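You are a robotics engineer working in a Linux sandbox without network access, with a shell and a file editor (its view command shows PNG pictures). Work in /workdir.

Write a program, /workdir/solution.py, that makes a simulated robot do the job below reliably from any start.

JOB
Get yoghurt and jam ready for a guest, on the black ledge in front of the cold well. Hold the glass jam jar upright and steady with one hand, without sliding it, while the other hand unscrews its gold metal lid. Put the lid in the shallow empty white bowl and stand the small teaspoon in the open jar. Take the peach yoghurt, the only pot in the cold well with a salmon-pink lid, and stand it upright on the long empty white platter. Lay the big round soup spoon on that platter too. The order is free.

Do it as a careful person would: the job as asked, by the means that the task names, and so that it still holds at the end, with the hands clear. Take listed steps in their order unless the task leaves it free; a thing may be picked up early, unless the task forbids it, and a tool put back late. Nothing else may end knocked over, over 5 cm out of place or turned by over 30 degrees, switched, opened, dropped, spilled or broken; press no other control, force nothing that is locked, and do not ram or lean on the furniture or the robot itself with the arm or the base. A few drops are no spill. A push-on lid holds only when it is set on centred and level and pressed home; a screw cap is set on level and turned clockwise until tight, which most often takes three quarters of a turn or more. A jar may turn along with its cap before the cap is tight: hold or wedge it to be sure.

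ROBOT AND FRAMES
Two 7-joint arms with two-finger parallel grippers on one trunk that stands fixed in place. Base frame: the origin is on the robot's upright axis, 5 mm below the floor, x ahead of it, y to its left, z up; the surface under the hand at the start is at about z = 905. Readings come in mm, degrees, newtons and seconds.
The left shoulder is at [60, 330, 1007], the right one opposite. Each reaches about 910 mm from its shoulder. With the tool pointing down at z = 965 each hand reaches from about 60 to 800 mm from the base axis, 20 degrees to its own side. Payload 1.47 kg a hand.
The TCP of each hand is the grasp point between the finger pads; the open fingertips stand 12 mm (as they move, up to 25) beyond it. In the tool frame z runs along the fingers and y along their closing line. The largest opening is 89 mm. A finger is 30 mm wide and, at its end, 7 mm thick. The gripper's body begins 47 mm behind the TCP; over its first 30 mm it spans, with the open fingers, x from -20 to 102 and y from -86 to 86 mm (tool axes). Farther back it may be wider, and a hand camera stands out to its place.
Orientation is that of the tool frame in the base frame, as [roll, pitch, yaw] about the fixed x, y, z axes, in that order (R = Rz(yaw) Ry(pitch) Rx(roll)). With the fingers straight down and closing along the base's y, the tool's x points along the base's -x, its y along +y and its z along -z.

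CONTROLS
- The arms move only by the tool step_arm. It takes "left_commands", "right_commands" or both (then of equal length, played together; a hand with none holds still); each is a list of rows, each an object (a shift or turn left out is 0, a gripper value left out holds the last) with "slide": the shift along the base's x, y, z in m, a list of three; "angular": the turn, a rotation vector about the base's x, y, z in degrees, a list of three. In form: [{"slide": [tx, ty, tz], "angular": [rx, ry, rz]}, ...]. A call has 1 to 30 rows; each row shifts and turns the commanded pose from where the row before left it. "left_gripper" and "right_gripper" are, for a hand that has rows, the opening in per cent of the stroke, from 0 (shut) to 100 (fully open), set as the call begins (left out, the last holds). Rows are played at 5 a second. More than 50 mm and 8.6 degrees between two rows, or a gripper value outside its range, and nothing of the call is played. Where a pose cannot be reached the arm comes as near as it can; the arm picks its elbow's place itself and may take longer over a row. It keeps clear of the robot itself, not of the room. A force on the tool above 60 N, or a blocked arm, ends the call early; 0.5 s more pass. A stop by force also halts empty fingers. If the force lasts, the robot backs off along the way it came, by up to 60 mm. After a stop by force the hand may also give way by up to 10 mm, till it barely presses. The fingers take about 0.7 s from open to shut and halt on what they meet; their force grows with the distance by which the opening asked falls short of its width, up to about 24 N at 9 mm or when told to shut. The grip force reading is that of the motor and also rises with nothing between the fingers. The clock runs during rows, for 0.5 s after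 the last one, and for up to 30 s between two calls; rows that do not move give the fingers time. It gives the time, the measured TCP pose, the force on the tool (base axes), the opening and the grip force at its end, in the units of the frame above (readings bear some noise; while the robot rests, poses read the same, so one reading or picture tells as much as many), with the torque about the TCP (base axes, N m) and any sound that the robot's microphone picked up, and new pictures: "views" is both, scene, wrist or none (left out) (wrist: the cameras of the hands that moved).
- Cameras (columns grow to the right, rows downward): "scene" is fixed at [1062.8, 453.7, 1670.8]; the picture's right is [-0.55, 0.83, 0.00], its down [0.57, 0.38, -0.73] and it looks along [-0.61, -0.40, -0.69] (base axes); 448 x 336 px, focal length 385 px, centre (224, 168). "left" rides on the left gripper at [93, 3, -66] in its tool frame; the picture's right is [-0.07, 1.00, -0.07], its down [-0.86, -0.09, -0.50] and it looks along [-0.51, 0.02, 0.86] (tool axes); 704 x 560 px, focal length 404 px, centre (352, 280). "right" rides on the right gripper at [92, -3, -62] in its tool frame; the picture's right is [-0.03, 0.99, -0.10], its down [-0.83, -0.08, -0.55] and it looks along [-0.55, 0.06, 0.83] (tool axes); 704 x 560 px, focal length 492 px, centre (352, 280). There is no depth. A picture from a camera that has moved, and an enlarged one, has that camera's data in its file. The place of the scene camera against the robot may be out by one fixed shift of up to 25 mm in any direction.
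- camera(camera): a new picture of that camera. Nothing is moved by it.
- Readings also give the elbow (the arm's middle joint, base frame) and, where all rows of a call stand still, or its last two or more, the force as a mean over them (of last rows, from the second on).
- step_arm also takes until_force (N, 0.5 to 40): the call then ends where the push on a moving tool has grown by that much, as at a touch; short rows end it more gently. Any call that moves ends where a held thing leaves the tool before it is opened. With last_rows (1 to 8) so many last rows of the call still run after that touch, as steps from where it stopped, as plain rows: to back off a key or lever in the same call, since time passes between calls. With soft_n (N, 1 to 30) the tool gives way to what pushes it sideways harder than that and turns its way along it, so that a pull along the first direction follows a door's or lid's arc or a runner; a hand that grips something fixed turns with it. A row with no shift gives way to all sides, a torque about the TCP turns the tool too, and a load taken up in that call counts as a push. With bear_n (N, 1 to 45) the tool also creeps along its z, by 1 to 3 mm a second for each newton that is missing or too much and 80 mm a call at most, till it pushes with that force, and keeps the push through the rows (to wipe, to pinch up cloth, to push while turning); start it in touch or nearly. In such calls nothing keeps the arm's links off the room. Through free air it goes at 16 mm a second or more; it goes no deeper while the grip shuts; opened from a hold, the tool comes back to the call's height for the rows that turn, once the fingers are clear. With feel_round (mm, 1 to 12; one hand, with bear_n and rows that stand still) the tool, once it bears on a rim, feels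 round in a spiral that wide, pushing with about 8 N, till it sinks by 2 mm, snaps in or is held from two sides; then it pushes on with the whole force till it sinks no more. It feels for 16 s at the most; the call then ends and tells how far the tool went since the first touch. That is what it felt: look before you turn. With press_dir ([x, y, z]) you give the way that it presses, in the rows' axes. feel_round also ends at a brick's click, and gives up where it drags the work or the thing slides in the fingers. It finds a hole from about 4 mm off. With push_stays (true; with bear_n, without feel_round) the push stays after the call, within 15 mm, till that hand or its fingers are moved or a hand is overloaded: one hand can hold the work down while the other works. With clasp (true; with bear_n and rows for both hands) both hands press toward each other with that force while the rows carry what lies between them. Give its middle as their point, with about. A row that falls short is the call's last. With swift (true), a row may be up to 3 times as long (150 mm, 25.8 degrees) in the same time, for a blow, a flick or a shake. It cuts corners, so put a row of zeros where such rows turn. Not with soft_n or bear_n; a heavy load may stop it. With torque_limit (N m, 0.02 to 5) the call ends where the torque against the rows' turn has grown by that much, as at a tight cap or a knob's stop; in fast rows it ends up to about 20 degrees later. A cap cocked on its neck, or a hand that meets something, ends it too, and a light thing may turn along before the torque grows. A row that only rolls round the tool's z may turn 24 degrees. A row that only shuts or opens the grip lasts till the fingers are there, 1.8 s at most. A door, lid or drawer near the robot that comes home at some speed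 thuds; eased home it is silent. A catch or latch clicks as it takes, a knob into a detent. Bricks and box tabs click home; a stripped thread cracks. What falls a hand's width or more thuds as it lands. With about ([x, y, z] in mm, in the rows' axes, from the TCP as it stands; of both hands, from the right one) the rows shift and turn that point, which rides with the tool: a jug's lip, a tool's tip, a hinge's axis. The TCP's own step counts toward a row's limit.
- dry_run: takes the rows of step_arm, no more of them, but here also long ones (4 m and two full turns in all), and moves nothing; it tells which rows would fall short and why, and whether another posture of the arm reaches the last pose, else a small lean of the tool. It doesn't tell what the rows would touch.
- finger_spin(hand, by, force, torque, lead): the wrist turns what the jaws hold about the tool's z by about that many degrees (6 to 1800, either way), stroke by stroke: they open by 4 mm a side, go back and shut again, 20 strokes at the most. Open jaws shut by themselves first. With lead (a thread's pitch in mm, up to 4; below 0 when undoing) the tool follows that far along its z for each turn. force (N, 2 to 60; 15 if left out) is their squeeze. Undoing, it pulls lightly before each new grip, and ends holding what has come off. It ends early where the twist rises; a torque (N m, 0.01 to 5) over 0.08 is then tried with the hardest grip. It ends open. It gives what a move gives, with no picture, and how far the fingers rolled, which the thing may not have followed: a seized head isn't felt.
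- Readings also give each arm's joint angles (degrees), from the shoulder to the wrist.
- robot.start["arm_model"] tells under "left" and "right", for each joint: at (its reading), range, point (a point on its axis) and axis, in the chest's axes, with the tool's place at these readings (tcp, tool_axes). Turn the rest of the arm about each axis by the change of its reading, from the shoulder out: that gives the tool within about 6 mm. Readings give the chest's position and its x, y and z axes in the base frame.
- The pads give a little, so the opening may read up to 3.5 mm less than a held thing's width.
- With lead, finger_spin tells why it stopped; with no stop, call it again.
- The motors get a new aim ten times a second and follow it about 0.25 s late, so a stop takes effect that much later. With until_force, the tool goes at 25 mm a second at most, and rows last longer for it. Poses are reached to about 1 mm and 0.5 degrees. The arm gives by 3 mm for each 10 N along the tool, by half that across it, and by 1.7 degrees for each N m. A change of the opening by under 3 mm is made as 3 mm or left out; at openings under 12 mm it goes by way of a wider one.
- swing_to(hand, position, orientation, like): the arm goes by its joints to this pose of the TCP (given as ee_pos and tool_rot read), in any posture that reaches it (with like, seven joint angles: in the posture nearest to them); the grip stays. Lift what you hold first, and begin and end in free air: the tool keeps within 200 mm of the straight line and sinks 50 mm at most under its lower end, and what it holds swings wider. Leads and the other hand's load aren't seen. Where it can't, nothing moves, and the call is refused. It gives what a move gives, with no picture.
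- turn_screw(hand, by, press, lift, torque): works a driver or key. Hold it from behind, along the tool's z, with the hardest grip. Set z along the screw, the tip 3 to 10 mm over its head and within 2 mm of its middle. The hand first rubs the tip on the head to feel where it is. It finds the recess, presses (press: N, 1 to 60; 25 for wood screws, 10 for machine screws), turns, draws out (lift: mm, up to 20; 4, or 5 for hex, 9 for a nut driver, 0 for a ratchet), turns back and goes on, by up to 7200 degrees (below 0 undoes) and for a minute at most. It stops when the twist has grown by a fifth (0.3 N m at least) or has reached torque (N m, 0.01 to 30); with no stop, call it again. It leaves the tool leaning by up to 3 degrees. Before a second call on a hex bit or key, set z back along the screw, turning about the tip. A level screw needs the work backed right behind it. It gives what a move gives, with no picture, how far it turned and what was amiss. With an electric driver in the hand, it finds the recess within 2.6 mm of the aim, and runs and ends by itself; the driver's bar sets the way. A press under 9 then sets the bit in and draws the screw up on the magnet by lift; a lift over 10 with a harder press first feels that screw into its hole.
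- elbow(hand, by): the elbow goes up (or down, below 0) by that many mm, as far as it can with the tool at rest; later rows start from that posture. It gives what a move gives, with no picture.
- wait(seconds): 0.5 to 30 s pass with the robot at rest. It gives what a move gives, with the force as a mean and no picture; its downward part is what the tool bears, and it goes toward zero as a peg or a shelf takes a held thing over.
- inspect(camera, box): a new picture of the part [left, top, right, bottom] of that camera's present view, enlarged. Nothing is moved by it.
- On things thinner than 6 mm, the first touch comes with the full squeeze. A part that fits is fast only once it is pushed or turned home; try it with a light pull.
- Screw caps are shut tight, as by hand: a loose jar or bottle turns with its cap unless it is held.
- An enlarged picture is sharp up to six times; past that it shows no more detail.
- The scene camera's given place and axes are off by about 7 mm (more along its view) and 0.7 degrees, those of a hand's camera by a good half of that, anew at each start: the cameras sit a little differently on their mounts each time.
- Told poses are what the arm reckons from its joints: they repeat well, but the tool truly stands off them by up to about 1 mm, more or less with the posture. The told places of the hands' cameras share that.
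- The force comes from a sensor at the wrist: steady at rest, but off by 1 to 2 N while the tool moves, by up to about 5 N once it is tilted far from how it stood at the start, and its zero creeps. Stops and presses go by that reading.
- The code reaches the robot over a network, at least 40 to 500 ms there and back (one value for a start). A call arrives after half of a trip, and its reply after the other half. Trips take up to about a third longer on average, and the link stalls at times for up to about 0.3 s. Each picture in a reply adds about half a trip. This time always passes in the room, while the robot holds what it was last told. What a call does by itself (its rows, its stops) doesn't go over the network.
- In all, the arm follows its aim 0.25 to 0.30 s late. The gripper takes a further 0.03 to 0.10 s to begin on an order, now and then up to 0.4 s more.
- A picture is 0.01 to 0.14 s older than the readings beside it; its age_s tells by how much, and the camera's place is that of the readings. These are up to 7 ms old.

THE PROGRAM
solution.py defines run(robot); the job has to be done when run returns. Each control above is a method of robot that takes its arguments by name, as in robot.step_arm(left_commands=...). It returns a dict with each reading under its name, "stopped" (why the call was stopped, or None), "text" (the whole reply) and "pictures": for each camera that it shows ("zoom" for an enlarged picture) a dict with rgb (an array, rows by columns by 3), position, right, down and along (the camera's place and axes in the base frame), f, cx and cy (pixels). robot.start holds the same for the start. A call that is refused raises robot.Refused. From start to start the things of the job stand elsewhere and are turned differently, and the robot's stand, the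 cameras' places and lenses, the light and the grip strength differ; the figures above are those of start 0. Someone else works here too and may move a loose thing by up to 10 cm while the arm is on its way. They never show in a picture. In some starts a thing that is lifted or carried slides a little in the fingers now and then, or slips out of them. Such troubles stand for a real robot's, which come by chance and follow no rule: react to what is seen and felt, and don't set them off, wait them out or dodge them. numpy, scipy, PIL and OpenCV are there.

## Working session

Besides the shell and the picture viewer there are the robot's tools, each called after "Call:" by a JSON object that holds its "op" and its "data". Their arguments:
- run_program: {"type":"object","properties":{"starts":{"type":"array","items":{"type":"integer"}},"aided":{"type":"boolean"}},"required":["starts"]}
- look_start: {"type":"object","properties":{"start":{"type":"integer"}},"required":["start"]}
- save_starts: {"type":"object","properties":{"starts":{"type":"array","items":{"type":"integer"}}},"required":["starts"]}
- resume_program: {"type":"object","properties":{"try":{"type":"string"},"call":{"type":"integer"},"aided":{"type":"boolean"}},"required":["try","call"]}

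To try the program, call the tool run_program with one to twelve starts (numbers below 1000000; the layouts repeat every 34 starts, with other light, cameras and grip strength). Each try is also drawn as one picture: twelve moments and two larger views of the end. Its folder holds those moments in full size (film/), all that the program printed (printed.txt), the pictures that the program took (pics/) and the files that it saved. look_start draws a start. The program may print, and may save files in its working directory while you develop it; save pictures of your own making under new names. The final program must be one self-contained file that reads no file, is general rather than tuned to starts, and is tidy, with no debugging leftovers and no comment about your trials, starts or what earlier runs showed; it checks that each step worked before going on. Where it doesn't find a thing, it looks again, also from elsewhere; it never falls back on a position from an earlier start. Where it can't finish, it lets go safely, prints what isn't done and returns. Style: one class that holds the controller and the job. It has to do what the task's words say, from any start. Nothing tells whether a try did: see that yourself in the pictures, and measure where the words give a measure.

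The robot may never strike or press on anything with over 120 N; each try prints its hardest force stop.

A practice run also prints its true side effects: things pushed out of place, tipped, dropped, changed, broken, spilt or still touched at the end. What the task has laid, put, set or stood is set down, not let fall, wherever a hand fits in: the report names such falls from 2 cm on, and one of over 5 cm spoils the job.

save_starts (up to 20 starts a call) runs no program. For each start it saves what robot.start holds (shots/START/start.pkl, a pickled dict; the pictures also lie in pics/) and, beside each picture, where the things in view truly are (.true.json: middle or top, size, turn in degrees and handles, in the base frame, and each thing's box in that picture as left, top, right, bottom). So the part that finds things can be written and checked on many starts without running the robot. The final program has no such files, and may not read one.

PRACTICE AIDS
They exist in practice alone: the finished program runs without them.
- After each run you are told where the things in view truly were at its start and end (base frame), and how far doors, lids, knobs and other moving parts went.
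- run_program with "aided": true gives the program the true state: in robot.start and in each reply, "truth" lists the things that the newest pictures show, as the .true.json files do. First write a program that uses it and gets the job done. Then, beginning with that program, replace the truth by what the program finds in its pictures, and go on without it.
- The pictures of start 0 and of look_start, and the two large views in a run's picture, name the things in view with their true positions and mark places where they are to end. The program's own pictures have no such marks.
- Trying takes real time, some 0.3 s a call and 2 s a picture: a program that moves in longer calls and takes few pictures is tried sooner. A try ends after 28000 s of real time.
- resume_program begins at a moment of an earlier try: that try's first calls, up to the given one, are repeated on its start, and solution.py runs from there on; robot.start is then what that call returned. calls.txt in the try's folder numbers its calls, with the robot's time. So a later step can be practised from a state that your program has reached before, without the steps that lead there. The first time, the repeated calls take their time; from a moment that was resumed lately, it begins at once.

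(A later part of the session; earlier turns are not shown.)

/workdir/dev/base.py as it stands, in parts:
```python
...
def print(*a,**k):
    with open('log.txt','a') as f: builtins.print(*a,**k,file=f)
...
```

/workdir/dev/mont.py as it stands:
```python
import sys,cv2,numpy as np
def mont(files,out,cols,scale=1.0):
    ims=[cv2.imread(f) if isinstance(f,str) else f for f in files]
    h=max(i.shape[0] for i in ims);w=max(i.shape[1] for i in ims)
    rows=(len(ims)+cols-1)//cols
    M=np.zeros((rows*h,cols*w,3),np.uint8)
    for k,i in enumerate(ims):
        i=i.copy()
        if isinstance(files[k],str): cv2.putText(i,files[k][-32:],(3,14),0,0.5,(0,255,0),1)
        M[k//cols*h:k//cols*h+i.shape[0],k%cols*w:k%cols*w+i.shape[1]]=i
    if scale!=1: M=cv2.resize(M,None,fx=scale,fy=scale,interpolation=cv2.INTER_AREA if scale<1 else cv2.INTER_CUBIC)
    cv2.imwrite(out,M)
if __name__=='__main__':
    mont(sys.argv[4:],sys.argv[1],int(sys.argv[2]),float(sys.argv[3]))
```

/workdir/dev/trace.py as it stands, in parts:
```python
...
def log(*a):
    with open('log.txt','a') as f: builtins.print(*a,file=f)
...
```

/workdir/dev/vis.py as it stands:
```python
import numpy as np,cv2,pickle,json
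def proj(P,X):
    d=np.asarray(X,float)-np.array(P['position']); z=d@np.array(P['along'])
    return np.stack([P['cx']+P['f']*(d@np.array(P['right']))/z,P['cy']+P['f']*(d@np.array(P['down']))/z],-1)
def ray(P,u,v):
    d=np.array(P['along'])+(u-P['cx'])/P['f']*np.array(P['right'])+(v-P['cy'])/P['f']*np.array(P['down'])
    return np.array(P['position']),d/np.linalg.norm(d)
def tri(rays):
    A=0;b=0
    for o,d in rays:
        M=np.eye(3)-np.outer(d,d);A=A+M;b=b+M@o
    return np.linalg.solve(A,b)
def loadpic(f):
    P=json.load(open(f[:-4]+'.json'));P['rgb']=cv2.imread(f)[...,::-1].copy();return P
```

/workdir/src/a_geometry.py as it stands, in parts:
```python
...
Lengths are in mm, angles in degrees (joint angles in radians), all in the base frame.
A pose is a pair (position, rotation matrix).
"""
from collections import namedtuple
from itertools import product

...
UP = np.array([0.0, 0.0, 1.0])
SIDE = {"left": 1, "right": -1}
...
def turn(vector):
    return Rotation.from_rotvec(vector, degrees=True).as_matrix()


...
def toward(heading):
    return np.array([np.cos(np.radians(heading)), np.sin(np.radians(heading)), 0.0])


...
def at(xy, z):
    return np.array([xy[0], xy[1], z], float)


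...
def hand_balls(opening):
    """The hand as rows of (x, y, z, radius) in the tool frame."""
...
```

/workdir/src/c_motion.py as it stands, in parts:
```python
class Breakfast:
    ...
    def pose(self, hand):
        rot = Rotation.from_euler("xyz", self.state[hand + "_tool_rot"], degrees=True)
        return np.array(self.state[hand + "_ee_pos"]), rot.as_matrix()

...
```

View /tmp/m1.png

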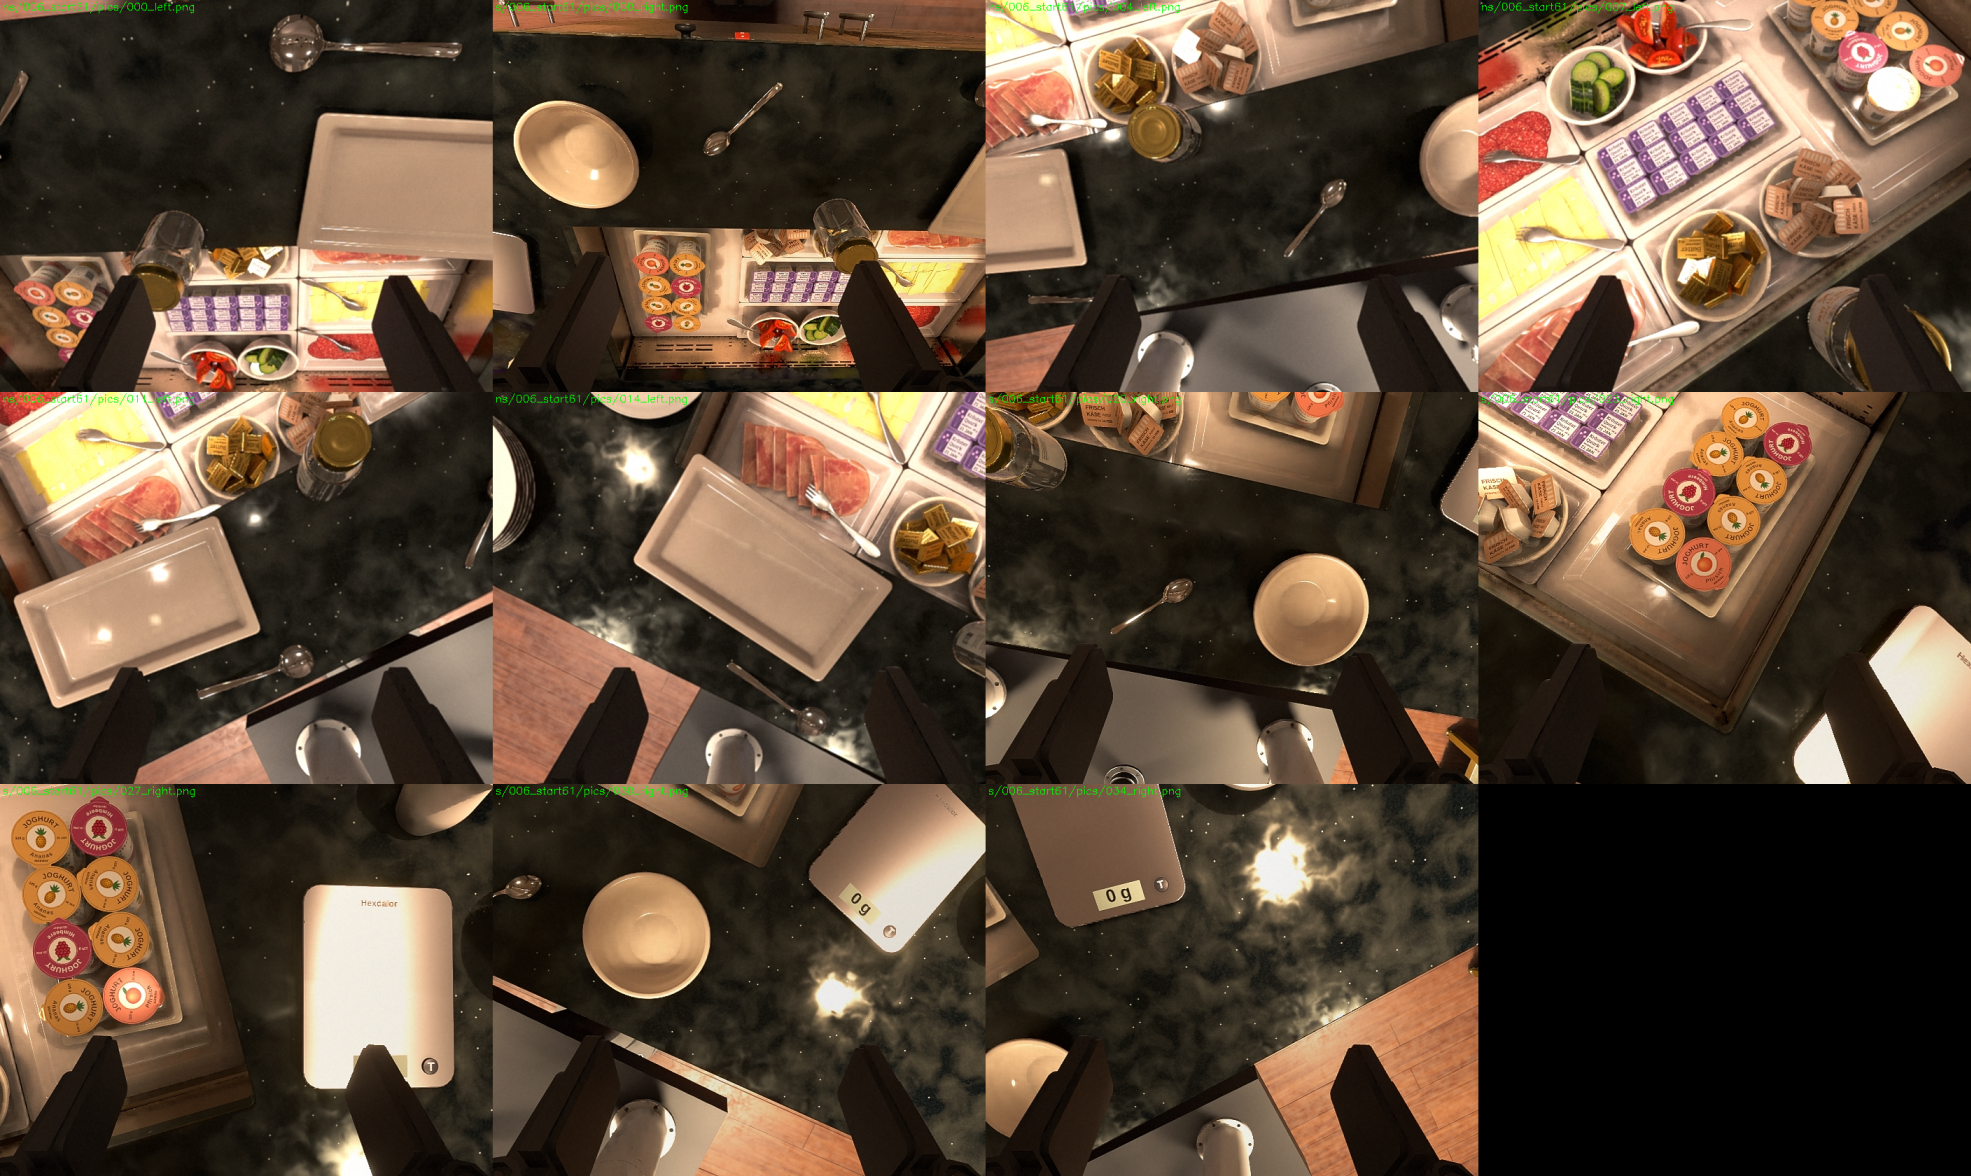

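```bash
cd /workdir && cat > src/b_vision.py <<'E'
# ---------------------------------------------------------------------------- pictures

def make_view(picture, hand):
    """A picture with its camera; 'told' is the camera's pose before any correction."""
    told = np.array(picture["position"], float), np.array([picture[k] for k in ("right", "down", "along")]).T
    rgb = np.asarray(picture["rgb"], np.float32)
    return {"hand": hand, "rgb": rgb, "light": np.log(rgb.mean(-1) + 12), "told": told, "pose": told,
            "f": picture["f"], "centre": np.array([picture["cx"], picture["cy"]]) - 0.5,
            "free": np.ones(rgb.shape[:2], np.uint8)}


def corrected(pose, error):
    """A camera's pose after a shift and a turn along its own axes."""
    return pose[0] + pose[1] @ error[:3], pose[1] @ turn(error[3:])


def project(view, points):
    local = (points - view["pose"][0]) @ view["pose"][1]
    return view["centre"] + view["f"] * local[..., :2] / np.maximum(local[..., 2:], 1.0)


def sight_lines(view, pixels, rot):
    local = np.column_stack([(pixels - view["centre"]) / view["f"], np.ones(len(pixels))])
    return local / np.linalg.norm(local, axis=1, keepdims=True) @ rot.T


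def hide_balls(view, centres, radii):
    """Mark the pixels that these balls cover as not showing the room."""
    depths = (centres - view["pose"][0]) @ view["pose"][1][:, 2]
    for pixel, depth, radius in zip(project(view, centres), depths, radii):
        if depth > radius + 15:
            cv2.circle(view["free"], tuple(pixel.astype(int).tolist()), int(view["f"] * radius / depth), 0, -1)


def sample(view, layer, points):
    """A layer of a picture at a grid of points in the room; NaN where the view doesn't show them."""
    pixels = project(view, points).astype(np.float32)
    values = cv2.remap(view[layer], pixels, None, cv2.INTER_LINEAR, borderMode=cv2.BORDER_REPLICATE)
    values[cv2.remap(view["free"], pixels, None, cv2.INTER_NEAREST) == 0] = np.nan
    return values


def plane(low, high, z, cell):
    """A level grid of points; rows run along x and columns along y."""
    x, y = np.meshgrid(np.arange(low[0], high[0], cell), np.arange(low[1], high[1], cell), indexing="ij")
    return np.dstack([x, y, np.full(x.shape, z)])


def mean_seen(layers, doubt=0.0):
    """The mean over views that ignores NaN; doubt draws what few views show toward zero."""
    layers = np.asarray(layers)
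    return np.nansum(layers, 0) / (np.isfinite(layers).sum(0) + doubt + 1e-6)


def match_views(views):
    """Features that two views share, as (index, index, pixels, pixels)."""
    sift, matcher = cv2.SIFT_create(1500, contrastThreshold=0.02), cv2.BFMatcher()
    features = []
    for view in views:
        grey = np.clip(255 * (view["rgb"].mean(-1) / 255) ** 0.7, 0, 255).astype(np.uint8)
        points, codes = sift.detectAndCompute(grey, view["free"])
        features.append((np.array([point.pt for point in points]) - 0.25, codes))
    matches = []
    for i, j in combinations([k for k, (pixels, _) in enumerate(features) if len(pixels) > 10], 2):
        pairs = np.array([(a.queryIdx, a.trainIdx) for a, b in matcher.knnMatch(features[i][1], features[j][1], 2)
                          if a.distance < 0.75 * b.distance], int).reshape(-1, 2)
        here, there = features[i][0][pairs[:, 0]], features[j][0][pairs[:, 1]]
        points, miss = cross_lines(views, [view["pose"] for view in views], (i, j, here, there))
        good = np.flatnonzero((np.abs(miss) < 16) & (points[:, 2] > 700) & (points[:, 2] < 1030))
        if len(good) >= 6:
            good = good[::1 + len(good) // 80]
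            matches.append((i, j, here[good], there[good]))
    return matches


def cross_lines(views, poses, match):
    """Where the sight lines of matched features cross, and by how many pixels they miss each other."""
    i, j, here, there = match
    a, b = sight_lines(views[i], here, poses[i][1]), sight_lines(views[j], there, poses[j][1])
    base, normal = poses[j][0] - poses[i][0], np.cross(a, b)
    size = np.linalg.norm(normal, axis=1) + 1e-9
    reach = np.sum(np.cross(base, b) * normal, 1) / size ** 2
    spread = np.hypot(np.linalg.norm(np.cross(base, a), axis=1), np.linalg.norm(np.cross(base, b), axis=1))
    return poses[i][0] + a * reach[:, None], views[i]["f"] * (normal @ base) / (spread + 1e-9)


def calibrate(views):
    """How each camera truly sits on its mount, from overlapping views; also the points that they share."""
    matches = match_views(views)
    mount_play, arm_play = np.repeat([2.5, 0.3], 3), np.repeat([0.5, 0.06], 3)

    def poses_for(x):
        errors = dict(zip(SIDE, x[:12].reshape(2, 6) * mount_play))
        return errors, [corrected(view["told"], errors[view["hand"]] + own * arm_play)
                        for view, own in zip(views, x[12:].reshape(-1, 6))]

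    def misses(x):
        poses = poses_for(x)[1]
        return np.concatenate([np.zeros(0), *(cross_lines(views, poses, match)[1] for match in matches)])

    x = np.zeros(12 + 6 * len(views))
    for tolerance in (6, 3, 1.5, 0.7, 0.5, 0.5):
        miss = misses(x)
        slopes = np.array([(misses(x + nudge) - miss) / 0.01 for nudge in 0.01 * np.eye(len(x))])
        weighted = slopes / (tolerance * (1 + (miss / tolerance) ** 2)) ** 2
        x -= np.linalg.solve(weighted @ slopes.T + np.eye(len(x)), weighted @ miss + x)
    errors, poses = poses_for(x)
    crossings = [cross_lines(views, poses, match) for match in matches]
    return errors, np.vstack([np.zeros((0, 3)), *(points[np.abs(miss) < 0.7] for points, miss in crossings)])


def commonest_height(points, low, high):
    heights = np.arange(low, high, 0.1)
    return heights[np.exp(-0.5 * ((points[:, 2] - heights[:, None]) / 0.8) ** 2).sum(1).argmax()]


E
sed -i 's/^from itertools import product/from itertools import combinations, product/' src/a_geometry.py
cat > dev/lab.py <<'E'
import sys,glob,json,re,os,time,pickle
sys.path.insert(0,'/workdir/dev')
for f in sorted(glob.glob('/workdir/src/[ab]*.py')): exec(compile(open(f).read(),f,'exec'))
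from vis import loadpic
from mont import mont
np.set_printoptions(suppress=True,precision=1,linewidth=200)
def truth(d):
    s=int(re.search(r'start(\d+)',d).group(1))%34;T={}
    N={'apricot jam jar':'jar','lid':'lid','teaspoon':'tea','peach yoghurt pot':'pot','spare platter':'platter','soup spoon':'soup','spare bowl':'bowl'}
    for c in ('scene','left','right'):
        for t in json.load(open(f'/workdir/shots/{s}/pics/000_{c}.true.json'))['things']:
            if 'centre' in t and t['name'] in N: T[N[t['name']]]=t
    return T
def loadviews(d,n=11):
    V=[]
    for f in sorted(glob.glob(d+'/pics/*.png'),key=lambda f:(int(os.path.basename(f).split('_')[0]),f)):
        if 'scene' in f: continue
        v=make_view(loadpic(f),'left' if 'left' in f else 'right');v['file']=f
        A=np.array([[0,1,0],[-.85,0,-.527],[-.527,0,.85]]).T
        R=v['told'][1]@A.T;p=v['told'][0]-R@[92,0,-64]
        b=hand_balls(89);b=b[b[:,0]<50]
        hide_balls(v,p+b[:,:3]@R.T,b[:,3]+12)
        V.append(v)
        if len(V)==n: break
    return V
def calibrated(d):
    V=loadviews(d)
    if not os.path.exists(d+'/cal.pkl'):
        e,pts=calibrate(V);pickle.dump((e,pts),open(d+'/cal.pkl','wb'))
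    e,pts=pickle.load(open(d+'/cal.pkl','rb'))
    for v in V: v['pose']=corrected(v['told'],e[v['hand']])
    return V,e,pts,commonest_height(pts,880,925)
def show(a,lo=None,hi=None):
    a=np.nan_to_num(a)
    if lo is not None: a=(a-lo)/(hi-lo)*255
    a=np.clip(a,0,255).astype(np.uint8)
    return np.ascontiguousarray(np.dstack([a]*3) if a.ndim==2 else a[...,::-1])
E
cat > /tmp/a.py <<'E'
exec(open('dev/lab.py').read())
outs=[]
for d in sorted(glob.glob('runs/006*')):
    t=time.time();V,e,pts,z=calibrated(d);T=truth(d)
    print(d,time.time()-t,{h:x.round(2).tolist() for h,x in e.items()},len(pts),z,(abs(pts[:,2]-z)<1.5).sum(),T['jar']['foot_top_z'],commonest_height(pts[np.linalg.norm(pts[:,:2]-T['pot']['centre'][:2],axis=1)<35],800,860),T['pot']['foot_top_z'])
    G=plane((200,-720),(700,720),z,1.5)
    outs.append(show(np.fmin.reduce([sample(v,'light',G) for v in V]),2.8,5.4))
    outs.append(show(np.nanmedian([sample(v,'light',G) for v in V],0),2.8,5.4))
mont(outs,'/tmp/m1.png',2)
E
python3 /tmp/a.py 2>&1 | grep -v -i warn
```

```text
  outs.append(show(np.nanmedian([sample(v,'light',G) for v in V],0),2.8,5.4))
runs/006_start39 4.470998048782349 {'left': [-0.48, 0.38, 5.68, -0.07, 0.09, 0.06], 'right': [1.97, -3.72, -6.58, 0.02, 0.05, -0.08]} 699 914.8000000000079 23 [896.0, 999.0] 832.0000000000073 [766.0, 832.0]
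runs/006_start42 3.268486738204956 {'left': [-2.84, -0.54, -2.58, 0.23, 0.38, 0.01], 'right': [1.05, -0.7, 6.37, -0.17, -0.13, -0.24]} 360 901.800000000005 12 [900.0, 1003.0] 839.3000000000089 [770.0, 836.0]
runs/006_start61 3.1557602882385254 {'left': [-0.83, -3.56, -2.92, 0.13, 0.18, -0.13], 'right': [-1.29, 0.53, 4.23, -0.02, -0.11, -0.14]} 354 901.2000000000048 33 [899.0, 1002.0] 834.6000000000079 [769.0, 835.0]
```

View /tmp/m1.png

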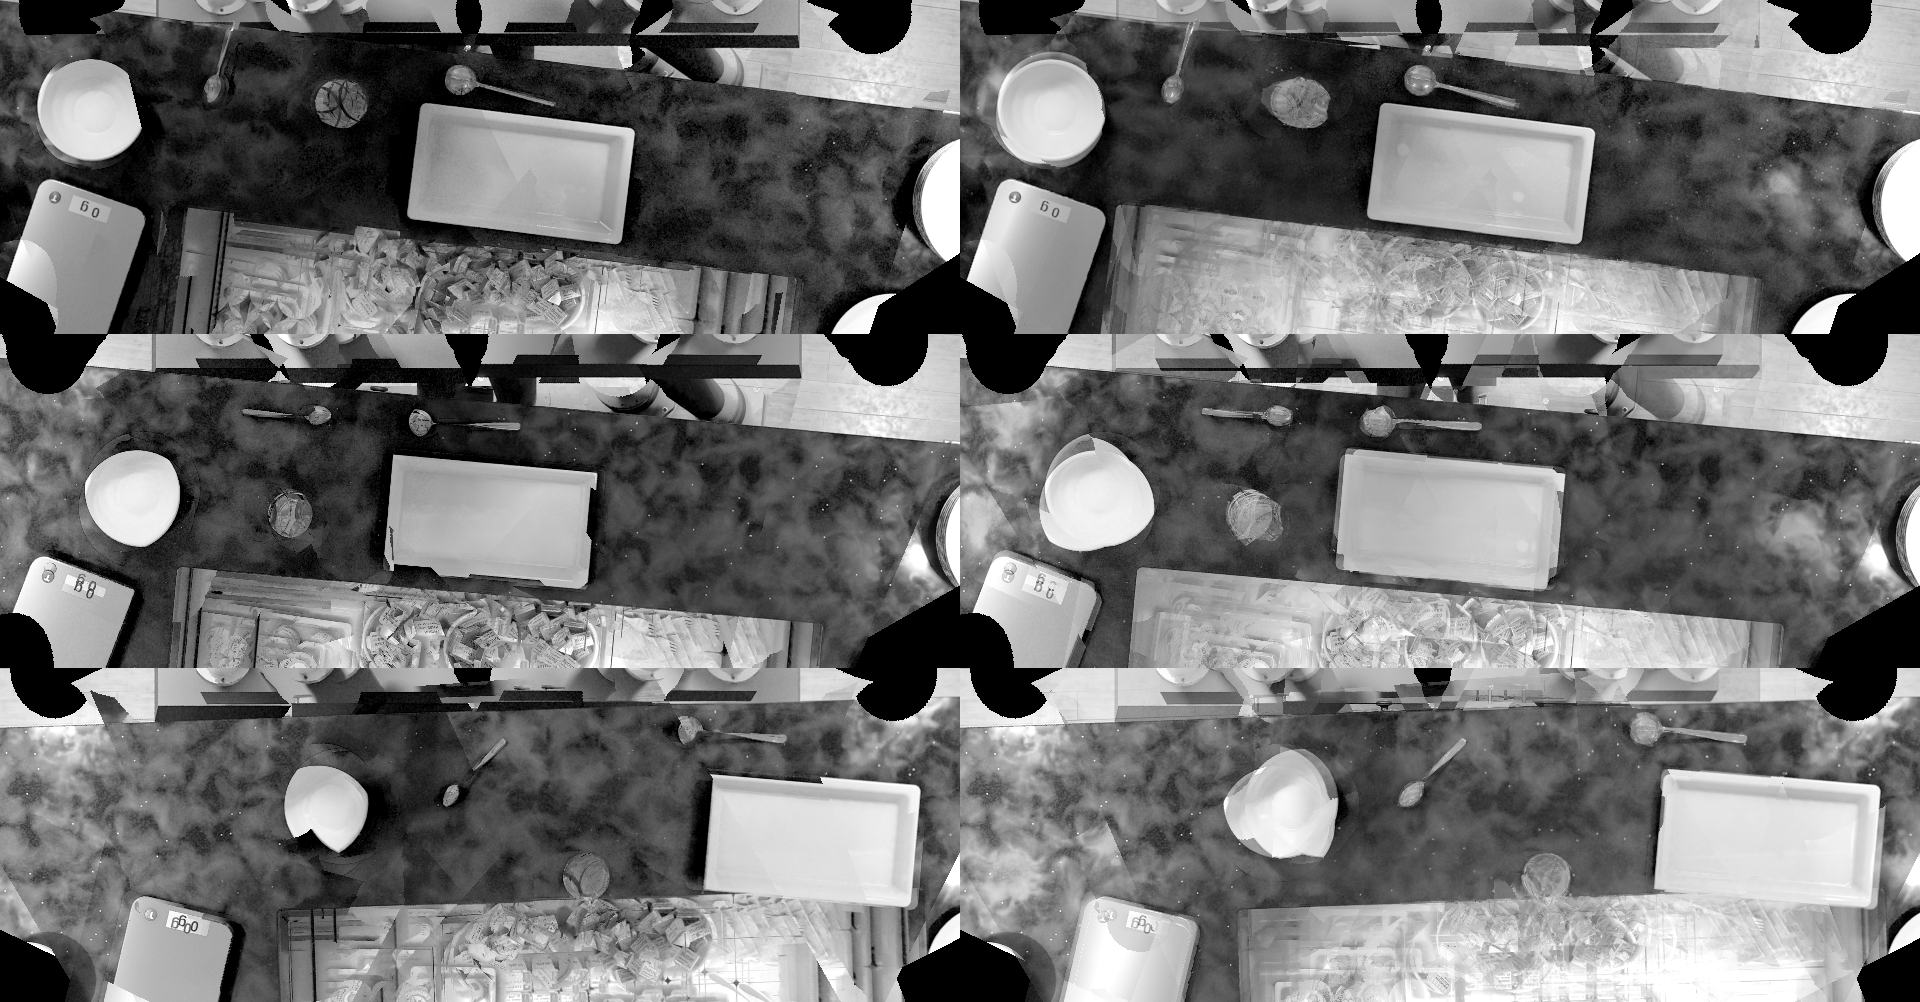

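```bash
cd /workdir && python3 - <<'E'
s=open('src/b_vision.py').read()
i=s.index('def calibrate(views)')
s=s[:i]+'''def on_plane(view, pixels, pose, z):
    lines = sight_lines(view, pixels, pose[1])
    return (pose[0] + lines * (z - pose[0][2]) / np.minimum(lines[:, 2:], -0.01))[:, :2]


def speckles(view):
    """The pixels of the small light grains in the dark stone."""
    fine, ground = (cv2.GaussianBlur(view["light"], (0, 0), sigma) for sigma in (1.0, 2.5))
    blob = fine - ground
    around = cv2.dilate(fine, cv2.circle(np.zeros((11, 11), np.uint8), (5, 5), 5, 1))
    peaks = (blob == cv2.dilate(blob, np.ones((7, 7)))) & (fine > around + 0.08) & (around < np.log(110))
    peaks &= ndimage.binary_erosion(view["free"], iterations=3)
    rows, columns = np.nonzero(peaks)
    best = np.argsort(-blob[rows, columns])[:150]
    rows, columns = rows[best], columns[best]

    def vertex(before, after):
        return 0.5 * (before - after) / (before + after - 2 * blob[rows, columns] - 1e-9)

    return np.column_stack([columns + vertex(blob[rows, columns - 1], blob[rows, columns + 1]),
                            rows + vertex(blob[rows - 1, columns], blob[rows + 1, columns])])


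def match_speckles(views, grains, poses, z, within):
    """Speckles that two views put on the same spot of the level z, as (index, index, pixels, pixels)."""
    spots = [on_plane(view, pixels, pose, z) for view, pixels, pose in zip(views, grains, poses)]
    matches = []
    for i, j in combinations(range(len(views)), 2):
        here, there = np.nonzero(cdist(spots[i], spots[j]) < within)
        if len(here) >= 3:
            matches.append((i, j, grains[i][here], grains[j][there]))
    return matches


def calibrate(views, rough_level):
    """From overlapping views: how each camera truly sits on its mount, and the height of the ledge."""
    features, grains = match_views(views), [speckles(view) for view in views]
    mount_play, arm_play = np.array([2.5, 2.5, 4.5, 0.25, 0.25, 0.25]), np.repeat([0.5, 0.06], 3)

    def poses_for(x):
        errors = dict(zip(SIDE, x[1:13].reshape(2, 6) * mount_play))
        return errors, [corrected(view["told"], errors[view["hand"]] + own * arm_play)
                        for view, own in zip(views, x[13:].reshape(-1, 6))]

    def misses(x, shared):
        poses, z = poses_for(x)[1], rough_level + 20 * x[0]
        apart = [on_plane(views[i], here, poses[i], z) - on_plane(views[j], there, poses[j], z)
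                 for i, j, here, there in shared]
        return np.concatenate([[0.0], *(cross_lines(views, poses, match)[1] for match in features),
                               *(gap.ravel() for gap in apart)])

    def improved(x, shared, tolerance):
        miss = misses(x, shared)
        slopes = np.array([(misses(x + nudge, shared) - miss) / 0.01 for nudge in 0.01 * np.eye(len(x))])
        weighted = slopes / (tolerance * (1 + (miss / tolerance) ** 2)) ** 2
        return x - np.linalg.solve(weighted @ slopes.T + np.eye(len(x)), weighted @ miss + x)

    x = np.zeros(13 + 6 * len(views))
    for tolerance in (6, 3, 1.5, 1):
        x = improved(x, [], tolerance)
    poses = poses_for(x)[1]
    x[0] = max(np.arange(-1.5, 1.5, 0.05), key=lambda rise: sum(
        len(match[2]) for match in match_speckles(views, grains, poses, rough_level + 20 * rise, 3)))
    for tolerance in (4, 2, 1, 0.7, 0.7):
        shared = match_speckles(views, grains, poses_for(x)[1], rough_level + 20 * x[0], 2.5 * tolerance)
        x = improved(x, shared, tolerance)
    return poses_for(x)[0], rough_level + 20 * x[0], sum(len(match[2]) for match in shared)


'''
open('src/b_vision.py','w').write(s)
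s=open('dev/lab.py').read()
i=s.index('def calibrated');j=s.index('def show')
s=s[:i]+'''def calibrated(d):
    V=loadviews(d)
    if not os.path.exists(d+'/cal.pkl'):
        pickle.dump(calibrate(V,902),open(d+'/cal.pkl','wb'))
    e,z,n=pickle.load(open(d+'/cal.pkl','rb'))
    for v in V: v['pose']=corrected(v['told'],e[v['hand']])
    return V,e,n,z
'''+s[j:]
open('dev/lab.py','w').write(s)
E
rm runs/*/cal.pkl
cat > /tmp/a.py <<'E'
exec(open('dev/lab.py').read())
outs=[]
for d in sorted(glob.glob('runs/006*')):
    t=time.time();V,e,n,z=calibrated(d);T=truth(d)
    print(d,round(time.time()-t),{h:x.round(2).tolist() for h,x in e.items()},n,round(z,1),T['jar']['foot_top_z'],[len(speckles(v)) for v in V])
    for k in ('lid','pot','tea'):
        c=np.array(T[k]['centre'][:2]);zz=T[k]['foot_top_z'][1]-(7 if k=='tea' else 0)
        G=plane(c-80,c+80,zz,.4)
        im=show(255*(np.nanmedian([sample(v,'rgb',G) for v in V],0)/255)**.7)
        if k!='tea': cv2.circle(im,(200,200),int(T[k]['size'][0]/.8),(0,255,0),1)
        else: cv2.polylines(im,[cv2.boxPoints(((200,200),(29/.4,140/.4),-T[k]['yaw'])).astype(int)],1,(0,255,0))
        outs.append(im)
mont(outs,'/tmp/m1.png',3)
E
python3 -W ignore /tmp/a.py
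```

```text
runs/006_start39 7 {'left': [-0.4, 0.45, 5.59, -0.07, 0.06, 0.05], 'right': [1.93, -3.85, -7.19, 0.02, 0.04, -0.06]} 410 896.1 [896.0, 999.0] [127, 69, 76, 21, 84, 58, 52, 26, 40, 77, 64]
runs/006_start42 5 {'left': [-3.25, -0.87, -2.52, 0.2, 0.4, -0.02], 'right': [1.54, -1.5, 7.54, -0.16, -0.21, -0.28]} 212 901.3 [900.0, 1003.0] [35, 68, 47, 18, 45, 52, 48, 25, 18, 84, 51]
runs/006_start61 5 {'left': [-1.0, -4.25, -3.9, 0.06, 0.17, -0.12], 'right': [-2.08, 0.21, 5.87, -0.01, -0.06, -0.12]} 483 899.4 [899.0, 1002.0] [46, 84, 41, 12, 58, 60, 69, 22, 33, 63, 67]
```

View /tmp/m1.png

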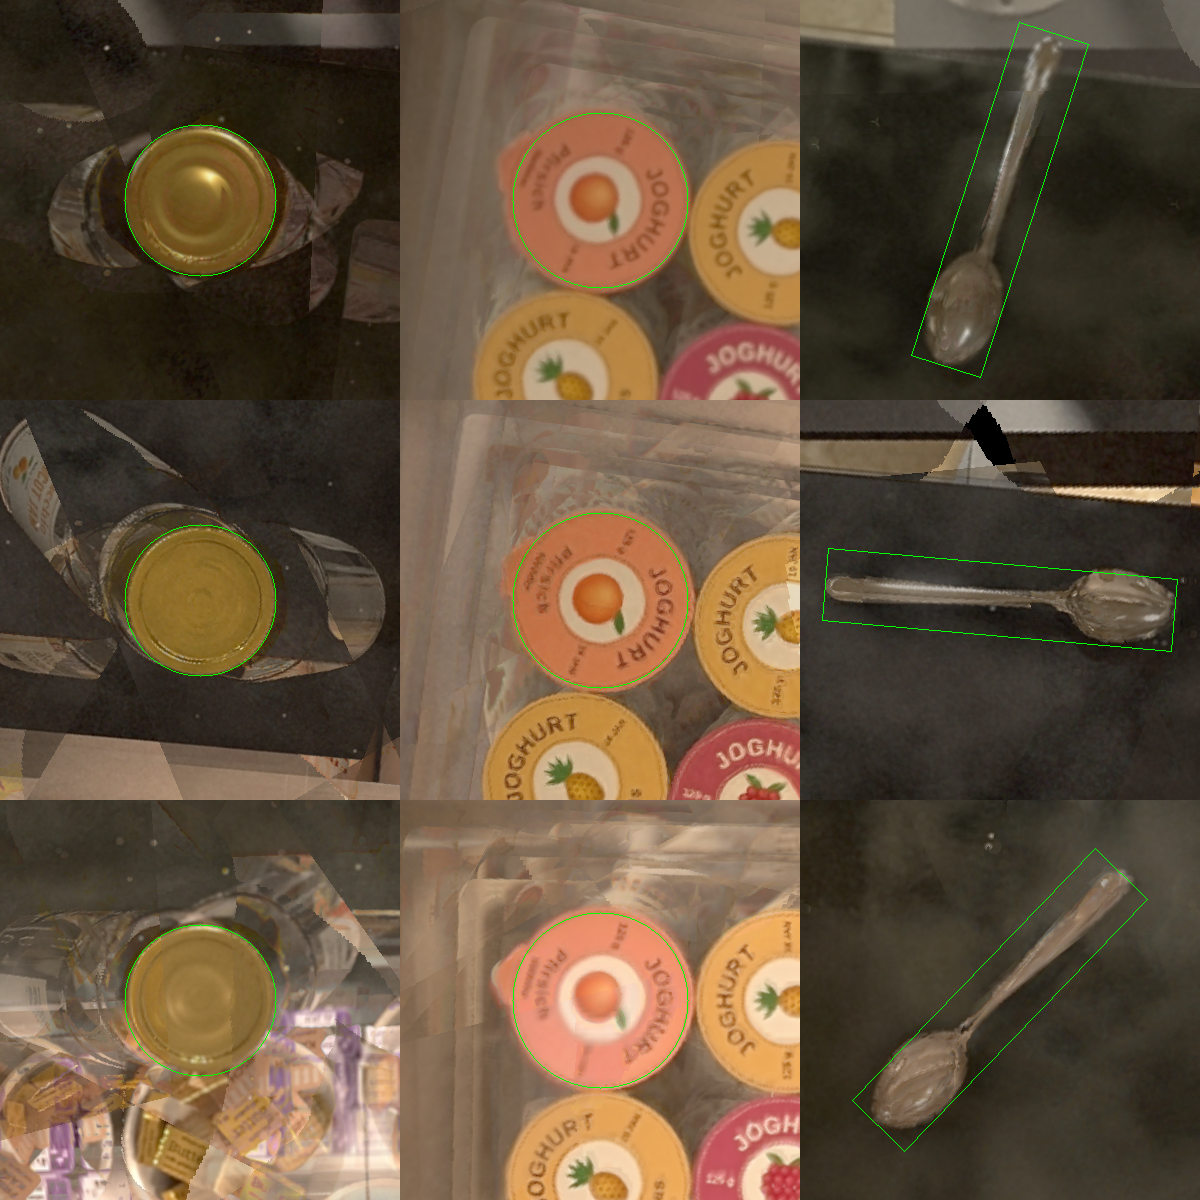

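```bash
cd /workdir && cat > /tmp/a.py <<'E'
exec(open('dev/lab.py').read())
outs=[]
for k in ('tea','soup'):
  L=[]
  for d in sorted(glob.glob('runs/006*')):
    V,e,n,z=calibrated(d);T=truth(d)
    c=at(T[k]['centre'],T[k]['foot_top_z'][0]);u=toward(T[k]['yaw']);w=np.cross(UP,u)
    for v in V:
        r=v['pose'][0]-c;ang=np.degrees(np.arctan2(r@w,r[2]))
        s,h=np.meshgrid(np.arange(-95,95,.2),np.arange(30,-20,-.2))
        G=c+s[...,None]*u+h[...,None]*UP
        if abs(ang)<20: G=c+s[...,None]*u+(h[...,None]-5)*w+9*UP
        im=sample(v,'rgb',G)
        if np.isnan(im).mean()<.1: L.append((ang,np.linalg.norm(r),show(255*(im/255)**.6)))
  L.sort(key=lambda a:a[0]);print([(round(a[0]),round(a[1])) for a in L])
  top=sorted([a for a in L if abs(a[0])<20],key=lambda a:a[1])
  for ang,_,im in [L[0],L[-1]]+top[:2]:
    for x in range(-90,95,10): cv2.line(im,((x+95)*5,0),((x+95)*5,8),(0,255,0));cv2.putText(im,str(x),((x+95)*5,20),0,.35,(0,255,0))
    for h in (0,5,10,15): im[(30-h)*5,::5]=(0,255,0)
    cv2.putText(im,'%s %d'%(k,ang),(5,240),0,.6,(0,255,255));outs.append(im)
mont(outs,'/tmp/m1.png',2)
E
python3 -W ignore /tmp/a.py
```

```text
[(-15, 408), (-15, 414), (-11, 471), (10, 428), (18, 431)]
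[(-7, 316), (-2, 316), (-1, 415), (16, 430), (19, 429), (23, 471)]
```

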